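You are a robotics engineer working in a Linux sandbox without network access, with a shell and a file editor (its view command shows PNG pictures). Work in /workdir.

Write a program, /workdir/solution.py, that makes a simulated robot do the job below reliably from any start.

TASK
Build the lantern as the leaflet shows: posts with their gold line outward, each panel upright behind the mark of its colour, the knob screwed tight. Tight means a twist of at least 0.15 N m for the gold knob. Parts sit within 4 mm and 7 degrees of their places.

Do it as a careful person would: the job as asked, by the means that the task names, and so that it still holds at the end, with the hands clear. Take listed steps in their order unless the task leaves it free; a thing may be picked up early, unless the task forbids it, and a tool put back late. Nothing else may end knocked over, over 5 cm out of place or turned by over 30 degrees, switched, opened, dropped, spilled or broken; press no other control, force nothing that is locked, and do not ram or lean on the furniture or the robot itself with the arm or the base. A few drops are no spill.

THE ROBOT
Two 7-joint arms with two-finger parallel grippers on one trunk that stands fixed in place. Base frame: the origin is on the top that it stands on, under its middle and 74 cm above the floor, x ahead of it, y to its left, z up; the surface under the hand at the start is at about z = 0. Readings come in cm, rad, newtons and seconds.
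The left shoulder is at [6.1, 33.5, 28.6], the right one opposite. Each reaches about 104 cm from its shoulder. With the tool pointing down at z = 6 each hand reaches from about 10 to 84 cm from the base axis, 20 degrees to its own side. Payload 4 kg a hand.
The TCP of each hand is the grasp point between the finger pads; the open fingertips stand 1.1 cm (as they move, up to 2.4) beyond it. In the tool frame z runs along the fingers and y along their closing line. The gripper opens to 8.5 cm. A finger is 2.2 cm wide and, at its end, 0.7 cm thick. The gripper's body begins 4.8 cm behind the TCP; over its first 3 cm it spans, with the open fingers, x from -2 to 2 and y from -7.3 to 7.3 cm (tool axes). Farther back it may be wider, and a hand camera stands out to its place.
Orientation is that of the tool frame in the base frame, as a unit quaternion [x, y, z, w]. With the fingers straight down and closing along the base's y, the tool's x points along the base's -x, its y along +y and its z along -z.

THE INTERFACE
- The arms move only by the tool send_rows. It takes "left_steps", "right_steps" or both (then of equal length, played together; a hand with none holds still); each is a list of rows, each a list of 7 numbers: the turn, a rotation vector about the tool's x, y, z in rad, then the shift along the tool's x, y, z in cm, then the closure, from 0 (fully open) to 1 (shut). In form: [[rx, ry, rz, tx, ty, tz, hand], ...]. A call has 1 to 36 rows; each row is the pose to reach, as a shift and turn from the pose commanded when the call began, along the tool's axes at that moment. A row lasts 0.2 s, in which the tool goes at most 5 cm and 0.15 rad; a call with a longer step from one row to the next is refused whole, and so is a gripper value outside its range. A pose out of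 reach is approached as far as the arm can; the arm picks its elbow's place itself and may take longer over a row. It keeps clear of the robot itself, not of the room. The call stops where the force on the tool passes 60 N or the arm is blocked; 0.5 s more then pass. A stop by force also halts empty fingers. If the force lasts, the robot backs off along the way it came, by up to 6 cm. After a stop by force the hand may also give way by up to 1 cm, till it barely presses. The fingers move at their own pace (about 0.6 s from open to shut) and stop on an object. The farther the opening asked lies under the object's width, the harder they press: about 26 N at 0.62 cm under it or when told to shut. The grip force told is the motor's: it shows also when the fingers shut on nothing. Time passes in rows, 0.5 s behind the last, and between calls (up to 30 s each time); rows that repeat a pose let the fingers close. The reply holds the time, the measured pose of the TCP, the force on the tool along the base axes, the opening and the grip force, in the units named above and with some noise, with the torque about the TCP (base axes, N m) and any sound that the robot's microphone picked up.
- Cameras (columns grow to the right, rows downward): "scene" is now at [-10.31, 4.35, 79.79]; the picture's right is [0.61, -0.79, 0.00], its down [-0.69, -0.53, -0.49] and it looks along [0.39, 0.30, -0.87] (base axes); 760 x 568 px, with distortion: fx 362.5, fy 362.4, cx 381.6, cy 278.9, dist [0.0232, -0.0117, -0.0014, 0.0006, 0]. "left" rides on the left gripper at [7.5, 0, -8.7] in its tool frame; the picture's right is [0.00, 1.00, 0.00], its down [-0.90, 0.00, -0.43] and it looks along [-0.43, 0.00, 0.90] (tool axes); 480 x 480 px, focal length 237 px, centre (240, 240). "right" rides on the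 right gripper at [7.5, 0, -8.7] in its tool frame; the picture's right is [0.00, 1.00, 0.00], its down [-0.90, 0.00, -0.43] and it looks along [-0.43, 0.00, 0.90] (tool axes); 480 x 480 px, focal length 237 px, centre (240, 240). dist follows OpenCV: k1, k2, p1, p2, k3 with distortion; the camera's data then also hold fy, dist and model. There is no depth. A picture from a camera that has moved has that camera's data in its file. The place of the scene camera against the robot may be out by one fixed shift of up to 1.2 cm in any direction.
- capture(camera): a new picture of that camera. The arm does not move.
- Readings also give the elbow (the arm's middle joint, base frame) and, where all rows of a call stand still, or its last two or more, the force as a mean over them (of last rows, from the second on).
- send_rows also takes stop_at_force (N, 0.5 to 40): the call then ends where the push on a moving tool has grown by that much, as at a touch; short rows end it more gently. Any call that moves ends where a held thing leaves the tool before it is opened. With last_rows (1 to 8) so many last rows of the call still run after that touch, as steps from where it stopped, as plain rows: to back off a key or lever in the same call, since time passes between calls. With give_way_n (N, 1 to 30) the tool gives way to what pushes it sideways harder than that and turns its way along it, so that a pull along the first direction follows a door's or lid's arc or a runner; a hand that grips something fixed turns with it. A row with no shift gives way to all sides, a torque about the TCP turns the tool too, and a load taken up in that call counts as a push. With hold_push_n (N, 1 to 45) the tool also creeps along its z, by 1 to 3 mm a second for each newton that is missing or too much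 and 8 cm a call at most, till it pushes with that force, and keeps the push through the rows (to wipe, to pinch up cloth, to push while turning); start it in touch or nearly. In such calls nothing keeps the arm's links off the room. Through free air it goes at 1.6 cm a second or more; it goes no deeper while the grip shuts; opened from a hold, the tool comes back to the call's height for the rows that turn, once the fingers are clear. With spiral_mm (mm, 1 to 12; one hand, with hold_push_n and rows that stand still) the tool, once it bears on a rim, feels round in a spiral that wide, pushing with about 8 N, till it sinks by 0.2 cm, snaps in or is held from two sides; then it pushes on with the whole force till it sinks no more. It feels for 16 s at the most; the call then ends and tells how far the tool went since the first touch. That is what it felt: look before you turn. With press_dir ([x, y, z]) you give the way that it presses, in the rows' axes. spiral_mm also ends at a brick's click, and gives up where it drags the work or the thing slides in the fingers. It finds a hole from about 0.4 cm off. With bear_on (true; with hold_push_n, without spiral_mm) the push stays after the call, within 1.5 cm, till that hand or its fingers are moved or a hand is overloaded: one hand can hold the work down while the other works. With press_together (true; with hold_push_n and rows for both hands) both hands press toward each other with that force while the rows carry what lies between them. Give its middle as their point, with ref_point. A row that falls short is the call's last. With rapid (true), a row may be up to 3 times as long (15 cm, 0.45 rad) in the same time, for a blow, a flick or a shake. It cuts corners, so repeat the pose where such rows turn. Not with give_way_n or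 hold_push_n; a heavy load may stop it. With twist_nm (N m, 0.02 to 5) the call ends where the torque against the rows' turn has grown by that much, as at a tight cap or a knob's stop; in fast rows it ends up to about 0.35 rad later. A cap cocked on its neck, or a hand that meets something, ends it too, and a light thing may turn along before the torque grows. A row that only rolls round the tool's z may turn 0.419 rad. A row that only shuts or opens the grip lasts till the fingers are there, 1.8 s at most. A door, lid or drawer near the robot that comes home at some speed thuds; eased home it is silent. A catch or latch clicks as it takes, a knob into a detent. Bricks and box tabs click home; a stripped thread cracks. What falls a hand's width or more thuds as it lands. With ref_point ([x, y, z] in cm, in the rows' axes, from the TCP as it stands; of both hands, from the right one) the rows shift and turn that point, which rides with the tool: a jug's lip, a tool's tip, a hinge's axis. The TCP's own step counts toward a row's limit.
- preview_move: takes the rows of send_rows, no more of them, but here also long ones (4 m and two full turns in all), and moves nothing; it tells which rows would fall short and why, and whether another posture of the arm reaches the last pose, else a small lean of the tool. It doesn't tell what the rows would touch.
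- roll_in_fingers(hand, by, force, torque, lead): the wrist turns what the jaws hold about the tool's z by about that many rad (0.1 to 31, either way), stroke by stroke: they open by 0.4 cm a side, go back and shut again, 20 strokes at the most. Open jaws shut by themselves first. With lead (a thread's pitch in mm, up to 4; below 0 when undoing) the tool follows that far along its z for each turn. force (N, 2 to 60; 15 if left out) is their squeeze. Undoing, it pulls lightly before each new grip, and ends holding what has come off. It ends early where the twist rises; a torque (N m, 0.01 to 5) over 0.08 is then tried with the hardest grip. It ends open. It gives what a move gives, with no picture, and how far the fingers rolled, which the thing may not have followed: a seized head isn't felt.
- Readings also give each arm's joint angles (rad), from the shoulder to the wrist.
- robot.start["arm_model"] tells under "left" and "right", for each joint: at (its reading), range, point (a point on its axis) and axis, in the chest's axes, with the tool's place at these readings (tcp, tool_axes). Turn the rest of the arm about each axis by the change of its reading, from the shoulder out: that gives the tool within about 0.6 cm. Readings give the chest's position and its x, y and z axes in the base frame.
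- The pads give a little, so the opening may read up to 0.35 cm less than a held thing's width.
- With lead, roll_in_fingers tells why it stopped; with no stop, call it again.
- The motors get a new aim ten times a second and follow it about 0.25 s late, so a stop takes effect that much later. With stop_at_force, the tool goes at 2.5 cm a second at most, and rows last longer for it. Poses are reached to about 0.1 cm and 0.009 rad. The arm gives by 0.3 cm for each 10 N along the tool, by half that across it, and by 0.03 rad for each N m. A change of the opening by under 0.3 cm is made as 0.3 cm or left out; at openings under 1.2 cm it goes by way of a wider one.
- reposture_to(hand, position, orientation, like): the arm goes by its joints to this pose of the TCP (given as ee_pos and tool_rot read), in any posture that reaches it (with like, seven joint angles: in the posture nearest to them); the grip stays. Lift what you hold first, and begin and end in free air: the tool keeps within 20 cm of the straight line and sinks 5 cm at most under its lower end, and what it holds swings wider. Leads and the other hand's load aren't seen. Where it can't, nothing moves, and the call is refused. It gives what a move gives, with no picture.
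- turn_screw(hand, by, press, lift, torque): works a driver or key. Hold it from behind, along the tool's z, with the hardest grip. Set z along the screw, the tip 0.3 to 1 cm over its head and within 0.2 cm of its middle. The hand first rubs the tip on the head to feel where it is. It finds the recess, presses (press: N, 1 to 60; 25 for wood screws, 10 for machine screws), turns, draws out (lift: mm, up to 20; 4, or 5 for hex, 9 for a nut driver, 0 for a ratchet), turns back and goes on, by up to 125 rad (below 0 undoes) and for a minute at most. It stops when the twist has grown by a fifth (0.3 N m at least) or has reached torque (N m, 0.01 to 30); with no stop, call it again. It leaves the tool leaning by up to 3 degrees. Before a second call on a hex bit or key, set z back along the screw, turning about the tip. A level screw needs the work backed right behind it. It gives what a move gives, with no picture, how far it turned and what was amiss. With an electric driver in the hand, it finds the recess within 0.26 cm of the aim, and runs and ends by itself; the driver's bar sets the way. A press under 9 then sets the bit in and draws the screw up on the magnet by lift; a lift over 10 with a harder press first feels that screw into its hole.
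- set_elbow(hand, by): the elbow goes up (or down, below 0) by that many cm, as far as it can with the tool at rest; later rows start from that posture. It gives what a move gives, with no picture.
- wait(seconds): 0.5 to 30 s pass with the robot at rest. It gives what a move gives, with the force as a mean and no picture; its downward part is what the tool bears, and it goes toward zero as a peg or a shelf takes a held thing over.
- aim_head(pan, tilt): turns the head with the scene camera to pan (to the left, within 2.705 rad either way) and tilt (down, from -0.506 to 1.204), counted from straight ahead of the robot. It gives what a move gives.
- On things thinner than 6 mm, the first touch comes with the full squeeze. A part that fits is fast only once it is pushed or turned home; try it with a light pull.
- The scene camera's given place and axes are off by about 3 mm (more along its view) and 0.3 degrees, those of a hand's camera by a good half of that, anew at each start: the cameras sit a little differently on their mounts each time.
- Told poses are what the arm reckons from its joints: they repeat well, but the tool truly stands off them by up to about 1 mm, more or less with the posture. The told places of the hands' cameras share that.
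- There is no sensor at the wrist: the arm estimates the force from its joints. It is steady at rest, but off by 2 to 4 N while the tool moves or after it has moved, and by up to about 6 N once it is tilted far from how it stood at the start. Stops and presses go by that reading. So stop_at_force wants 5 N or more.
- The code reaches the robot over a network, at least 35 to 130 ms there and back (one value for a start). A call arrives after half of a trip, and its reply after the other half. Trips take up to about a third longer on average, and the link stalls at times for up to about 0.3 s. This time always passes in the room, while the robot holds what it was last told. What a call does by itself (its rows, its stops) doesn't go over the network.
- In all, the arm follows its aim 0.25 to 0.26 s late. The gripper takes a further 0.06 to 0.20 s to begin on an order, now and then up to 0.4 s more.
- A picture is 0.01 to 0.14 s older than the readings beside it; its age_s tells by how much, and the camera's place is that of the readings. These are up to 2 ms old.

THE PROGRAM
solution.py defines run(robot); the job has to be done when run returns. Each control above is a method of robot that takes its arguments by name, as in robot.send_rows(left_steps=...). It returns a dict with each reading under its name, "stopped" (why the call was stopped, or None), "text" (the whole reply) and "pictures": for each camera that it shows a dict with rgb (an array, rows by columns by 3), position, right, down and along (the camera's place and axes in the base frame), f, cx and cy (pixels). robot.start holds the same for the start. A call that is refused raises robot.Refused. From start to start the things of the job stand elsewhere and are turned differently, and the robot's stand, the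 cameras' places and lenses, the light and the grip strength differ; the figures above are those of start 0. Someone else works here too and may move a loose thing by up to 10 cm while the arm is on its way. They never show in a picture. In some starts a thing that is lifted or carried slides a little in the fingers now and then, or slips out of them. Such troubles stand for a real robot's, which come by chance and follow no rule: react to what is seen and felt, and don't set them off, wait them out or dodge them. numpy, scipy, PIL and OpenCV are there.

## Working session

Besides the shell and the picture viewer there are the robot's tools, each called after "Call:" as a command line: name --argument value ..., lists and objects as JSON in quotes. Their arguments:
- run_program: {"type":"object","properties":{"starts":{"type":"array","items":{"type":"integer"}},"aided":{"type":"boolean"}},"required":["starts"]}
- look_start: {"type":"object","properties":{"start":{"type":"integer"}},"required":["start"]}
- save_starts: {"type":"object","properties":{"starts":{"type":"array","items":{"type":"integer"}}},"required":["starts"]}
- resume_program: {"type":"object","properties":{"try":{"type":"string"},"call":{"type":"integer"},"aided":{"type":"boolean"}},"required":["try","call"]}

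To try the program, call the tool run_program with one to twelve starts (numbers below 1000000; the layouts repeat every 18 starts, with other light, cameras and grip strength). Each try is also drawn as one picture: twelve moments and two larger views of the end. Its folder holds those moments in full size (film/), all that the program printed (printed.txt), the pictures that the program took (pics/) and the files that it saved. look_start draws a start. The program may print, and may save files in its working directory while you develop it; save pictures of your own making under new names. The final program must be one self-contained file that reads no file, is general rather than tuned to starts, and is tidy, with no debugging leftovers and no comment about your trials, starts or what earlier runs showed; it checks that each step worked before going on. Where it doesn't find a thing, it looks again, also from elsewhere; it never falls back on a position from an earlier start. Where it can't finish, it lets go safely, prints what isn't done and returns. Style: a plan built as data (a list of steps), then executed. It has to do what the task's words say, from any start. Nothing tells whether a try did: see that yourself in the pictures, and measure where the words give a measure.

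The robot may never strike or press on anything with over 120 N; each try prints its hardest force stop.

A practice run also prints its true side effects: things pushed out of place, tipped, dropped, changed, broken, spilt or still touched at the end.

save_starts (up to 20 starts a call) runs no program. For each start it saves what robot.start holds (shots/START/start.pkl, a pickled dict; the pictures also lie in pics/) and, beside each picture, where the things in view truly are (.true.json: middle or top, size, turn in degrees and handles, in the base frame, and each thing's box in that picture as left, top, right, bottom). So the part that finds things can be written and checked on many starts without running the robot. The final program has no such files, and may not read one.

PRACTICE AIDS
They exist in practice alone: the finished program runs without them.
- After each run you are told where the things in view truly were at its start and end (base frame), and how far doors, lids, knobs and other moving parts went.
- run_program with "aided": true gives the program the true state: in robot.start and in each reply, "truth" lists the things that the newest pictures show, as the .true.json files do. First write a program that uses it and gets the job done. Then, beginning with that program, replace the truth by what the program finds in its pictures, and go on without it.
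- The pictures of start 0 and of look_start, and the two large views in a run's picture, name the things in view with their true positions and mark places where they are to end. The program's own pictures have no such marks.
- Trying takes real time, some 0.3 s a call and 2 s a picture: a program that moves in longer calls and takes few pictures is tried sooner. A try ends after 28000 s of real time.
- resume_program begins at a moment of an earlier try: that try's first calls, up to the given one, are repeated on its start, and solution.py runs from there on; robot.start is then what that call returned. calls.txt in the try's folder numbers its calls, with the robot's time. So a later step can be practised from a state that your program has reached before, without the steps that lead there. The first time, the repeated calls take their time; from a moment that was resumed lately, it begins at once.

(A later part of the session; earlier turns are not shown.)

```bash
cd /workdir; cat src/b_things.py src/c_arm.py; cat dev/patch.py dev/build.sh
```

```text
# ---------------------------------------------------------------- the things

FOOT_TOP, ROD_TOP, RING = 2.0, 19.7, 7.2
TENON, SHOULDER, POST_LENGTH = 1.4, 12.35, 13.6
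PANEL_HEIGHT, FRAME, PLATE, ROOF_TOP = 10.8, 0.43, 0.8, 4.6
CROWN_SEAT, ROOF_SEAT = FOOT_TOP - TENON + SHOULDER, 14.5
KNOB_SEAT = ROOF_SEAT + ROOF_TOP
CORNERS = [spin(Z, k * SIXTH) @ shift(RING) for k in range(6)]
SIDES = [spin(Z, (k + 0.5) * SIXTH) for k in range(6)]
POST_RACK, PANEL_RACK = (9.6, 16.0, 2.2), (17.0, 11.6, 2.2)
POST_SLOTS = [shift(x, y, 0.8) for x, y in product((-2.5, 2.5), (-5.5, 0, 5.5))]
PANEL_SLOTS = [shift(x, y, 0.6) for x, y in product((-4.2, 4.2), (-4.0, 0, 4.0))]
# Spots (x, z) on a panel's face that are redder (1) or less red (-1) than its ground: blossoms or a coin.
PANEL_PRINTS = {"cream": (1, [(-0.8, 8.95), (-1.65, 5.1), (1.35, 6.6), (1.45, 3.2)]),
                "red": (-1, [(-1.1, 6.9), (1.1, 6.9), (-0.8, 7.7), (0.8, 7.7)])}


def post_pieces():
    body = (TENON, SHOULDER)
    core = [(0.61, 0), (0.234, 0.655), (-0.684, 0.125), (-0.684, -0.125), (0.234, -0.655)]
    pieces = [Piece([(x, y, z) for x, y in core for z in body], "red"),
              box(1.08, 1.08, (0, TENON), "tan"),
              rounded(4, [(0.495, SHOULDER), (0.495, POST_LENGTH - 0.4), (0.18, POST_LENGTH)], "tan")]
    for side, rail in product((-1, 1), ((0.28, 0.53), (-0.53, -0.28))):
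        pieces.append(box((0.3, 0.96), rail, body, "red", spin(Z, side * 2 * SIXTH)))
    return pieces


def either_way_up(length, count):
    return turns(np.eye(4), count) + turns(shift(z=length) @ spin(X, np.pi), count)


class Shape:
    """What all things of one kind share: their solid, edges and points to look at.

    rests are the tilts in degrees at which it is searched for on the table; likenesses
    are the turns after which it looks much the same from afar. contrasts tell whether its
    surroundings and its prints are brighter (1) or darker (-1) than it, where that is known.
    """

    def __init__(self, pieces, prints=(), repeat=2 * np.pi, pitch=1.0, rests=(0,),
                 likenesses=(np.eye(4),), contrasts=(0, 0)):
        self.solid, self.repeat, self.likenesses = Solid(pieces), repeat, likenesses
        self.hull = Piece(self.solid.corners)
        self.skin = thinned(np.concatenate([piece.skin(max(pitch, 0.9)) for piece in pieces]), 0.5)
        self.bulk = self.skin.mean(0) * Z
        self.rests = [self.laid_flat(spin(Y, rest * DEG) @ shift(*-self.bulk)) for rest in rests]
        lines = [(a, b, first, second, (first + second) * contrasts[0])
                 for piece in pieces for a, b, first, second in piece.edges()]
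        for piece in prints:
            face = pieces[0].planes[(pieces[0].planes @ np.r_[piece.corners.mean(0), 1]).argmax(), :3]
            lines += [(a, b, face, -face, (face - first - second) * contrasts[1])
                      for a, b, first, second in piece.edges() if max(first @ face, second @ face) > 0.99]
        edges = np.array([(a + (b - a) * part, (b - a) / norm(b - a), *rest) for a, b, *rest in lines
                          for part in np.linspace(0, 1, 2 * int(norm(b - a) / pitch * 2 + 1) + 1)[1::2]])
        point, _, first, second, _ = edges.transpose(1, 0, 2)
        bare = [self.solid.distances(point + 0.02 * way).min(1) > 0
                for way in (first + second, 2 * first - second, 2 * second - first)]
        self.edges = edges[np.all(bare, axis=0) | ((first * second).sum(1) < -0.99)]
        probes = []
        for piece in [*pieces, *prints]:
            for point in piece.skin(pitch):
                normal = piece.planes[piece.planes @ np.r_[point, 1] > -1e-3, :3].mean(0)
                inward = (piece.corners.mean(0) - point) * (0.12 if piece in pieces else 0.4)
                probes.append((point + inward, normal, piece.colour))
        self.probes, self.normals, self.colours = map(np.array, zip(*probes))

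    def laid_flat(self, pose, on_side=False):
        """The nearest pose in which it rests on the table, on any face of its hull or on one along its axis."""
        faces = self.hull.planes[abs(self.hull.planes[:, 2]) < (0.01 if on_side else 2)]
        face = faces[(faces[:, :3] @ pose[2, :3]).argmin()]
        normal, middle = pose[:3, :3] @ face[:3], moved(pose, self.solid.middle)
        axis = np.cross(Z, normal)
        turn = spin(axis / max(norm(axis), 1e-9), np.arccos(min(-normal[2], 1)))
        pose = shift(*middle) @ turn @ shift(*-middle) @ pose
        return shift(z=-face[3] - pose[2, 3]) @ pose


def rack_shape(size, opening, slots):
    return Shape([box(*size[:2], (0, size[2]), "tan")],
                 [box(*opening, (size[2] - 0.02, size[2]), "tan", shift(*slot[:2, 3])) for slot in slots],
                 np.pi, contrasts=(0, -1))


SHAPES = {
    "foot": Shape([lathe(6, [(9.2, 0), (9.2, FOOT_TOP)], "brown"), lathe(8, [(0.3, FOOT_TOP), (0.3, ROD_TOP)], "any")],
                  [box(1.2, 1.2, (FOOT_TOP - 0.02, FOOT_TOP), "any", corner) for corner in CORNERS]
                  + [box((6.8, 7.68), 3.68, (FOOT_TOP - 0.02, FOOT_TOP), "mark", side) for side in SIDES], SIXTH),
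    "crown": Shape([lathe(6, [(9.0, 0), (9.0, PLATE)], "brown"),
                    lathe(6, [(2.0, PLATE), (2.0, 2.55), (1.72, 2.8)], "brown")],
                   [box(0.86, 0.86, (PLATE - 0.02, PLATE), "brown", corner) for corner in CORNERS], SIXTH),
    "roof": Shape([lathe(6, [(10.0, 0), (10.0, 0.8), (2.4, 3.2)], "red"),
                   rounded(20, [(1.46, 3.2), (1.46, ROOF_TOP)], "red")], repeat=SIXTH),
    "lamp": Shape([rounded(24, [(2.02, 0), (2.02, 2.8)], "white"),
                   rounded(24, [(1.62, 2.8), (1.45, 4.2), (0.87, 4.8)], "gold")], repeat=0, pitch=0.7),
    "knob": Shape([rounded(20, [(1.28, 0), (1.37, 0.12), (1.37, 1.35), (0.6, 1.8)], "gold"),
                   rounded(20, [(0.6, 1.8), (0.88, 2.28), (0.85, 2.72), (0.15, 3.3)], "gold")],
                  repeat=0, pitch=0.6, rests=(0, 90, 111)),
    "post": Shape(post_pieces(), pitch=0.6, rests=(), likenesses=either_way_up(POST_LENGTH, 12)),
    "panel": Shape([box(6.2, 0.4, (0, PANEL_HEIGHT), "any")],
                   [box(6.2 - 2 * FRAME, (0.18, 0.2), (FRAME, PANEL_HEIGHT - FRAME), "any", side)
                    for side in turns(np.eye(4), 2)],
                   np.pi, 0.8, rests=(), likenesses=either_way_up(PANEL_HEIGHT, 2), contrasts=(1, 1)),
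    "post rack": rack_shape(POST_RACK, (1.2, 1.2), POST_SLOTS),
    "panel rack": rack_shape(PANEL_RACK, (6.45, 0.55), PANEL_SLOTS),
    "column": Shape([lathe(12, [(5.2, 0), (5.2, 32.6)], "any")], pitch=2.5),
    "mast": Shape([box((-11, 9), 8, (0, 15), "any"), Piece(tube((0, 0, 13), (-4, 0, 28), 5.5), "any"),
                   Piece(tube((-4, 0, 28), (-16, 0, 75), 4.5), "any")], pitch=2.5),
    "carton": Shape([box(22.0, 15.0, (0, 12.0), "tan")], repeat=np.pi, pitch=2.5),
    "leaflet": Shape([Piece([(x, y, z) for x, z in ((7, 0), (-7, 0), (-7, 26.6)) for y in (-21, 21)], "white")],
                     pitch=2.5),
}


class Thing:
    """One thing in the room; it moves with its holder, if it has one.

    haunts are the places where it may be when it is missed, each as a holder or None and a pose relative to that.
    """

    def __init__(self, kind, pose, holder=None):
        self.kind, self.shape, self.pose = kind, SHAPES[kind], pose
        self.holder, self.load, self.colour, self.haunts = None, [], None, []
        self.put_on(holder)

    def put_on(self, holder):
        if self.holder:
            self.holder.load.remove(self)
        if holder:
            holder.load.append(self)
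        self.holder = holder

    @property
    def group(self):
        return [self, *self.load]

    @property
    def place(self):
        return self.pose[:3, 3]

    @property
    def middle(self):
        return moved(self.pose, self.shape.solid.middle)

    def move_to(self, pose):
        change = pose @ inv(self.pose)
        for thing in self.group:
            thing.pose = change @ thing.pose

    def is_near(self, pose):
        """Whether it fills much the same room as it would in another pose."""
        corners = self.shape.solid.corners
        return cKDTree(moved(pose, corners)).query(moved(self.pose, corners))[0].max() < 0.45

    def gaps(self, things, pose):
        """How far each point on it would be from some other things in another pose, up to 1 cm; below 0 inside one."""
        skin, solid = moved(pose, self.shape.skin), self.shape.solid
        middle, gaps = moved(pose, solid.middle), np.ones(len(skin))
        for thing in things:
            if thing is not self and norm(thing.middle - middle) < thing.shape.solid.radius + solid.radius:
                gaps = np.minimum(gaps, thing.shape.solid.distances(moved(inv(thing.pose), skin)).min(1))
        return gaps

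    def is_buried(self, things):
        """Whether it is believed to be where one of some other things is."""
        return ((self.gaps(things, self.pose) < -0.25).mean() > 0.3
                or any(thing is not self and thing.kind == self.kind and thing.is_near(self.pose) for thing in things))

    def settle(self):
        """Takes it to rest flat on the table if it nearly does."""
        if self.is_near(flat := self.shape.laid_flat(self.pose)):
            self.move_to(flat)
# ---------------------------------------------------------------- the arm

class Chain:
    """Forward and inverse kinematics of one arm."""

    def __init__(self, start, side):
        model = start["arm_model"][side]
        axes, origin = np.array(start["chest axes"], float).T, np.array(start["chest position"], float)
        self.at = np.array(model["at"])
        self.low, self.high = np.array(model["range"]).T
        self.points = np.array(model["point"]) @ axes.T + origin
        self.axes = np.array(model["axis"]) @ axes.T
        self.axes /= norm(self.axes, axis=1)[:, None]
        self.tcp = axes @ model["tcp"] + origin
        self.tool = Rotation.from_matrix(axes @ np.array(model["tool_axes"]).T).as_matrix()
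        self.base = self.points[0, :2]
        self.shoulder = np.r_[self.base, self.points[1, 2]]
        upright, points, _ = self.forward(np.zeros(7))
        self.links = np.diff([*points[1::2, 2], upright[2, 3]])

    def forward(self, angles):
        """The tool's pose, and a point on each joint's axis and its direction."""
        turn, offset = np.eye(3), np.zeros(3)
        points, axes = np.empty((7, 3)), np.empty((7, 3))
        for i in range(7):
            points[i], axes[i] = turn @ self.points[i] + offset, turn @ self.axes[i]
            turn = turn @ cv2.Rodrigues(self.axes[i] * (angles[i] - self.at[i]))[0]
            offset = points[i] - turn @ self.points[i]
        pose = shift(*(turn @ self.tcp + offset))
        pose[:3, :3] = turn @ self.tool
        return pose, points, axes

    def postures(self, pose, swivel):
        """Joint angles for a pose with the third joint at swivel, the links' small side offsets left out."""
        wrist = pose[:3, 3] - self.links[2] * pose[:3, 2] - self.shoulder
        upper, lower = self.links[:2]
        bend = np.arccos(np.clip((wrist @ wrist - upper ** 2 - lower ** 2) / (2 * upper * lower), -1, 1))
        ahead, aside = lower * np.sin(bend) * np.cos(swivel), lower * np.sin(bend) * np.sin(swivel)
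        out = wrist[0] ** 2 + wrist[1] ** 2 - aside ** 2
        if out < 25 or not 0.3 < bend < self.high[3]:
            return []
        swing = np.arctan2(aside, out ** 0.5) - np.arctan2(wrist[1], wrist[0])
        pitch = np.arctan2(out ** 0.5, wrist[2]) - np.arctan2(ahead, upper + lower * np.cos(bend))
        rest = (spin(Z, -swing) @ spin(Y, pitch) @ spin(Z, swivel) @ spin(Y, bend)).T[:3, :3] @ pose[:3, :3]
        both = [np.array([swing, pitch, swivel, bend, np.arctan2(flip * rest[1, 2], flip * rest[0, 2]),
                          flip * np.arccos(np.clip(rest[2, 2], -1, 1)),
                          np.arctan2(-flip * rest[2, 1], flip * rest[2, 0])]) for flip in (1, -1)]
        return [angles for angles in both if (abs(angles) < self.high - 0.09).all() and abs(swing) < 2.4]

    def reach(self, pose, near):
        """The posture for a pose that follows on from a near one, or None."""
        return next((angles for angles in self.postures(pose, near[2]) if abs(angles - near).max() < 1.3), None)

    def exact(self, pose, angles):
        """Corrects a posture for the links' side offsets."""
        for _ in range(3):
            now, points, axes = self.forward(angles)
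            error = np.r_[(pose - now)[:3, 3] / 30, unscrew(pose @ inv(now))[3:]]
            jacobian = np.c_[np.cross(axes, now[:3, 3] - points) / 30, axes].T
            angles = angles + jacobian.T @ np.linalg.solve(jacobian @ jacobian.T + 1e-3 * np.eye(6), error)
        return angles


class Arm:
    """Moves one arm and keeps track of what it was last told and what it read."""

    def __init__(self, robot, side):
        self.robot, self.side = robot, side
        self.chain = Chain(robot.start, side)
        self.reply = robot.start
        self.aim = self.pose
        self.closure = 1 - self.opening / OPEN
        self.held = 0

    def reading(self, name):
        return np.array(self.reply[f"{self.side}_{name}"], float)

    @property
    def pose(self):
        pose = shift(*self.reading("ee_pos"))
        pose[:3, :3] = Rotation.from_quat(self.reading("tool_rot")).as_matrix()
        return pose

    @property
    def angles(self):
        return self.reading("joint angles")

    @property
    def width(self):
        return float(self.reading("gripper_width"))

    @property
    def opening(self):
        """The width to the nearest mm, for the hand's shape."""
        return round(min(self.width, OPEN), 1)

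    def call(self, control, aim, **arguments):
        """Runs one control; tells whether it was stopped."""
        try:
            self.reply = getattr(self.robot, control)(**arguments)
        except self.robot.Refused as refusal:
            raise NoWay(f"the robot refused a move ({refusal})")
        stopped = self.reply["stopped"]
        self.aim = self.pose if stopped or aim is None else aim
        if "left the tool" in (stopped or "") or self.width < self.held / 2:
            self.held = 0
            raise Slipped("the part slipped out of the fingers")
        return bool(stopped)

    def rows(self, poses, **options):
        rows = [[*map(float, np.roll(unscrew(inv(self.aim) @ pose), 3)), self.closure] for pose in poses]
        aim = None if "hold_push_n" in options else poses[-1]
        return self.call("send_rows", aim, **{f"{self.side}_steps": rows}, **options)

    def line(self, goal, step=2.5, **options):
        """Goes straight to a pose and rests there; tells whether it was stopped on the way."""
        start, way = self.aim, unscrew(inv(self.aim) @ goal)
        count = int(max(1, np.ceil(norm(way[:3]) / step), np.ceil(norm(way[3:]) / 0.12)))
        poses = [start @ screw(way * k / count) for k in range(1, count + 1)] + [goal]
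        return any(self.rows(poses[i:i + 36], **options) for i in range(0, len(poses), 36))

    def is_at(self, goal):
        miss = unscrew(inv(goal) @ self.pose)
        return norm(miss[:3]) < 0.35 and norm(miss[3:]) < 0.04

    def go(self, goal, step=2.5, **options):
        """A straight move that has to arrive."""
        for _ in range(2):
            if self.line(goal, step, **options):
                raise Trouble("the hand met something on its way")
            if self.is_at(goal):
                return
            self.aim = self.pose
        raise Trouble("the arm fell short of its aim")

    def go_to(self, place):
        if norm(way := place - self.aim[:3, 3]) > 0.01:
            self.go(shift(*way) @ self.aim, step=2)

    def grip(self, width):
        self.closure, self.held = float(1 - width / OPEN), 0
        self.rows([self.aim] * 4)

    def swing(self, angles, pose=None, halvings=2):
        """Goes by the joints to a posture; in shorter stages if the robot refuses."""
        pose = self.chain.forward(angles)[0] if pose is None else pose
        try:
            stopped = self.call("reposture_to", pose, hand=self.side, position=pose[:3, 3].tolist(),
                                orientation=Rotation.from_matrix(pose[:3, :3]).as_quat().tolist(), like=angles.tolist())
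        except NoWay:
            if not halvings:
                raise
            self.swing((self.angles + angles) / 2, None, halvings - 1)
            return self.swing(angles, pose, halvings - 1)
        if stopped:
            raise Trouble("the arm met something on its way")
        if not self.is_at(pose):
            self.aim = self.pose
            raise Trouble("the arm fell short of its aim")

DEV_WRAP = ['survey', 'read_foot', 'read_posts', 'read_panels', 'set_aside', 'push_out', 'assemble', 'lower', 'check_seated', 'screw_knob', 'turn_home!', 'recover', 'find_lost', 'examine', 'put_back', 'set_down']
#!/bin/bash
cd /workdir/src
{ for f in a_geometry b_things c_arm d_vision e_plan f_room g_build; do cat $f.py; [ $f != g_build ] && printf '\n\n'; done
if [ "$1" != clean ]; then cat ../dev/patch.py z_dev.py; fi; } > /workdir/solution.py
python -m py_compile /workdir/solution.py; rm -rf /workdir/__pycache__
```

```bash
cd /workdir; ls runs/047_start167/ ; cat runs/047_start167/printed.txt; ls runs/047_start167/pics | tail -60; cat dev/mont.py; cat dev/t78.py | head -50
```

```text
calls.txt
film
film.png
pics
printed.txt
solution.py
screw the knob tight: the knob keeps moving
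The lantern is built.
619_left.json
619_left.png
627_left.json
627_left.png
629_left.json
629_left.png
634_left.json
634_left.png
636_left.json
636_left.png
644_left.json
644_left.png
646_left.json
646_left.png
652_left.json
652_left.png
654_left.json
654_left.png
661_left.json
661_left.png
663_left.json
663_left.png
665_left.json
665_left.png
667_left.json
667_left.png
669_left.json
669_left.png
671_left.json
671_left.png
673_left.json
673_left.png
679_left.json
679_left.png
681_left.json
681_left.png
690_left.json
690_left.png
696_left.json
696_left.png
698_left.json
698_left.png
704_left.json
704_left.png
706_left.json
706_left.png
714_left.json
714_left.png
716_left.json
716_left.png
719_left.json
719_left.png
721_left.json
721_left.png
723_left.json
723_left.png
739_left.json
739_left.png
741_left.json
741_left.png
import sys, cv2, numpy as np
out=sys.argv[1]; cols=int(sys.argv[2]); sc=float(sys.argv[3]); fs=sys.argv[4:]
ims=[cv2.resize(cv2.imread(f),None,fx=sc,fy=sc,interpolation=cv2.INTER_CUBIC if sc>1 else cv2.INTER_AREA) for f in fs]
h=max(i.shape[0] for i in ims); w=max(i.shape[1] for i in ims)
rows=(len(ims)+cols-1)//cols
M=np.zeros((rows*h,cols*w,3),np.uint8)
for k,(i,f) in enumerate(zip(ims,fs)):
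    cv2.putText(i,f[-30:],(3,12),cv2.FONT_HERSHEY_SIMPLEX,0.4,(0,255,255),1)
    M[k//cols*h:k//cols*h+i.shape[0],k%cols*w:k%cols*w+i.shape[1]]=i
cv2.imwrite(out,M)
exec(open('/workdir/dev/env.py').read())
D=load_run('046_start158'); eye=pic_of(D,20).eye; del D
def raw(run,n,width,mount):
    d=json.load(open(f'/workdir/runs/{run}/pics/{n}_left.json')); d['rgb']=cv2.imread(f'/workdir/runs/{run}/pics/{n}_left.png')[...,::-1]
    T=shift(*d['position']); T[:3,:3]=Rotation.from_matrix(np.array([d['right'],d['down'],d['along']]).T).as_matrix()
    return Picture(d,T@inv(eye),width,mount), T@inv(eye)
if __name__=='__main__':
  mount=np.zeros(6); p,tool=raw('047_start166',719,2.9,mount)
  lean=round(np.degrees(np.arccos(-tool[2,2])))
  g=[g.pose for g in grasps(HANDLING['roof']) if tilt(tool@inv(g.pose))<0.03][0]; print(lean)
  part=Thing('roof',tool@inv(g)); 
  print(fit(part,[p],[part],IN_HAND,tool),unscrew(g@inv(tool)@part.pose)); held=inv(tool)@part.pose
  for n in (721,724,726,838):
    p,tool=raw('047_start166',n,2.9,mount); before=tool@held
    for a in (0,-4,4,-8,8,-12,12):
        part.move_to(before@spin(Z,a*DEG)); s=fit(part,[p],[part],IN_HAND,tool,reaches=(5,3,2,1.5)); c=unscrew(inv(before)@part.pose)
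        print(n,a,'%.2f'%s,c[:3].round(2),np.degrees(c[3:]).round(1))
```

```bash
cd /workdir; P=runs/047_start167/pics; python dev/mont.py dev/m1.png 3 1.0 $P/644_left.png $P/646_left.png $P/652_left.png $P/654_left.png $P/661_left.png $P/663_left.png; grep -n "" runs/047_start167/calls.txt | sed -n '/^[0-9]*:.*\b6[0-9][0-9]\b/p' | tail -5; tail -150 runs/047_start167/calls.txt | cut -c1-160 | head -80
```

```text
681:681 1682.3 s capture
682:682 1684.0 s send_rows
683:683 1684.0 s capture
684:684 1685.6 s send_rows
685:685 1689.1 s send_rows
536 1170.2 s send_rows
537 1171.7 s send_rows
538 1173.3 s send_rows
539 1174.9 s send_rows
540 1175.0 s capture
541 1176.9 s send_rows
542 1177.0 s capture
543 1178.5 s send_rows
544 1183.1 s reposture_to
545 1186.2 s reposture_to
546 1187.7 s send_rows
547 1187.8 s capture
548 1189.6 s send_rows
549 1189.7 s capture
550 1191.1 s send_rows
551 1194.8 s send_rows
552 1196.6 s send_rows
553 1197.9 s send_rows
554 1198.9 s send_rows
555 1201.8 s reposture_to
556 1204.3 s reposture_to
557 1204.4 s capture
558 1207.5 s send_rows
559 1207.6 s capture
560 1210.5 s send_rows
561 1213.0 s send_rows
562 1213.1 s capture
563 1215.8 s send_rows
564 1218.4 s capture
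565 1221.1 s send_rows
566 1221.2 s capture
567 1223.4 s send_rows
568 1224.4 s send_rows
569 1232.2 s send_rows
570 1239.0 s send_rows
571 1240.5 s send_rows
572 1242.1 s send_rows
573 1243.7 s send_rows
574 1243.8 s capture
575 1245.5 s send_rows
576 1245.5 s capture
577 1247.2 s send_rows
578 1263.1 s reposture_to
579 1264.7 s reposture_to
580 1266.3 s send_rows
581 1266.3 s capture
582 1268.1 s send_rows
583 1268.1 s capture
584 1269.7 s send_rows
585 1275.9 s reposture_to
586 1279.1 s reposture_to
587 1282.3 s reposture_to
588 1283.5 s reposture_to
589 1284.8 s send_rows
590 1284.9 s capture
591 1286.5 s send_rows
592 1286.6 s capture
593 1288.1 s send_rows
594 1296.5 s reposture_to
595 1300.3 s reposture_to
596 1302.3 s reposture_to
597 1303.7 s send_rows
598 1303.8 s capture
599 1305.5 s send_rows
600 1305.6 s capture
601 1307.1 s send_rows
602 1312.6 s send_rows
603 1313.4 s send_rows
604 1315.2 s send_rows
605 1322.7 s reposture_to
606 1330.2 s reposture_to
607 1330.2 s capture
608 1332.6 s reposture_to
609 1332.6 s capture
610 1335.3 s reposture_to
611 1335.4 s capture
612 1337.6 s reposture_to
613 1337.7 s capture
614 1340.4 s reposture_to
615 1340.5 s capture
```

View /workdir/dev/m1.png

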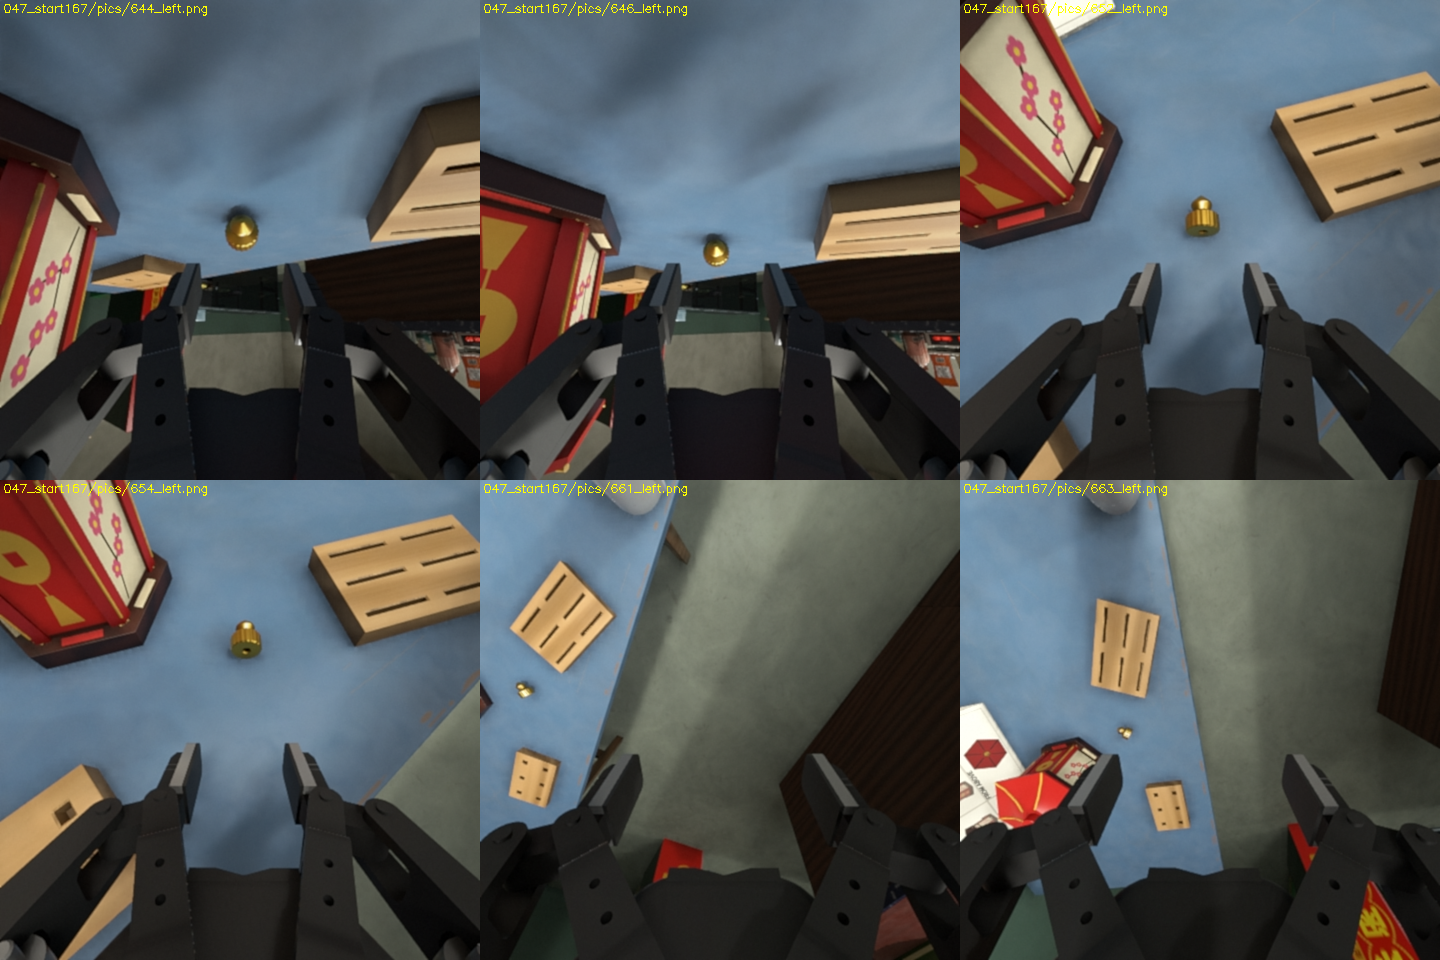

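```bash
cd /workdir; P=runs/047_start167/pics; ls $P | grep png | head -30 | tr '\n' ' '; ls $P | grep png | wc -l; python dev/mont.py dev/m1.png 3 1.0 $(ls $P/*_left.png | sed -n '2,4p') $P/607_left.png $P/619_left.png $P/627_left.png
```

```text
000_left.png 000_right.png 000_scene.png 007_left.png 010_left.png 012_left.png 015_left.png 017_left.png 020_left.png 022_left.png 026_left.png 029_left.png 032_left.png 035_left.png 037_left.png 040_left.png 043_left.png 046_left.png 050_left.png 053_left.png 057_left.png 059_left.png 069_left.png 071_left.png 073_left.png 075_left.png 091_left.png 093_left.png 099_left.png 101_left.png 187[ WARN:0@0.044] global loadsave.cpp:275 findDecoder imread_('runs/047_start167/pics/607_left.png'): can't open/read file: check file path/integrity
Traceback (most recent call last):
  File "/workdir/dev/mont.py", line 3, in <module>
    ims=[cv2.resize(cv2.imread(f),None,fx=sc,fy=sc,interpolation=cv2.INTER_CUBIC if sc>1 else cv2.INTER_AREA) for f in fs]
         ~~~~~~~~~~^^^^^^^^^^^^^^^^^^^^^^^^^^^^^^^^^^^^^^^^^^^^^^^^^^^^^^^^^^^^^^^^^^^^^^^^^^^^^^^^^^^^^^^^^^
cv2.error: OpenCV(4.12.0) /io/opencv/modules/imgproc/src/resize.cpp:4208: error: (-215:Assertion failed) !ssize.empty() in function 'resize'
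```

View /workdir/dev/m1.png

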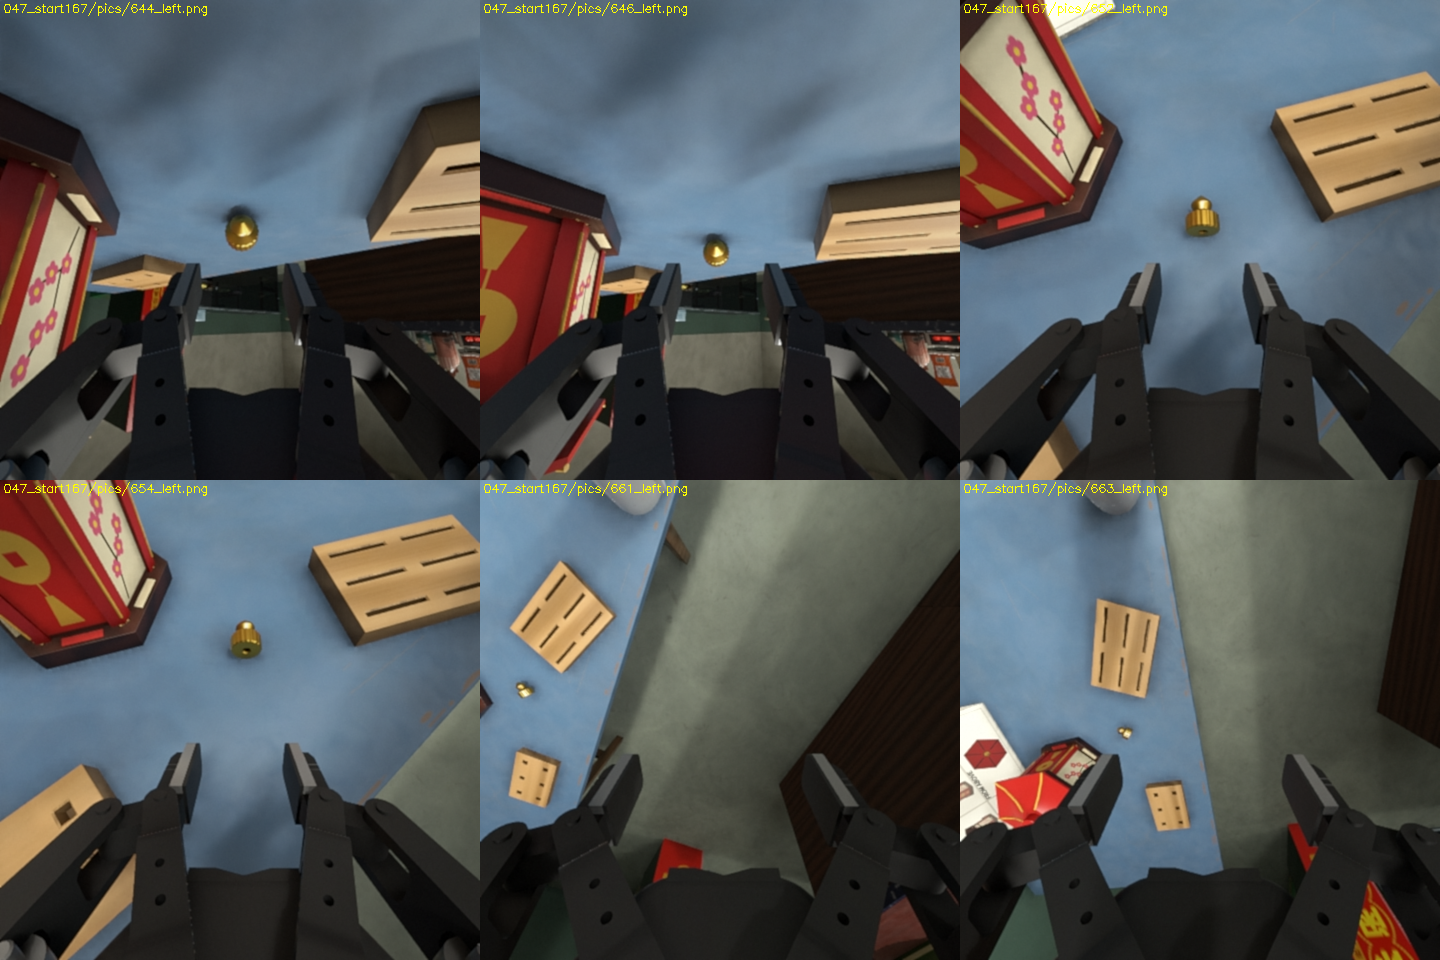

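```bash
cd /workdir; P=runs/047_start167/pics; python dev/mont.py dev/m1.png 3 1.0 $P/010_left.png $P/012_left.png $P/015_left.png $P/629_left.png $P/634_left.png $P/636_left.png
```

```text
(no output)
```

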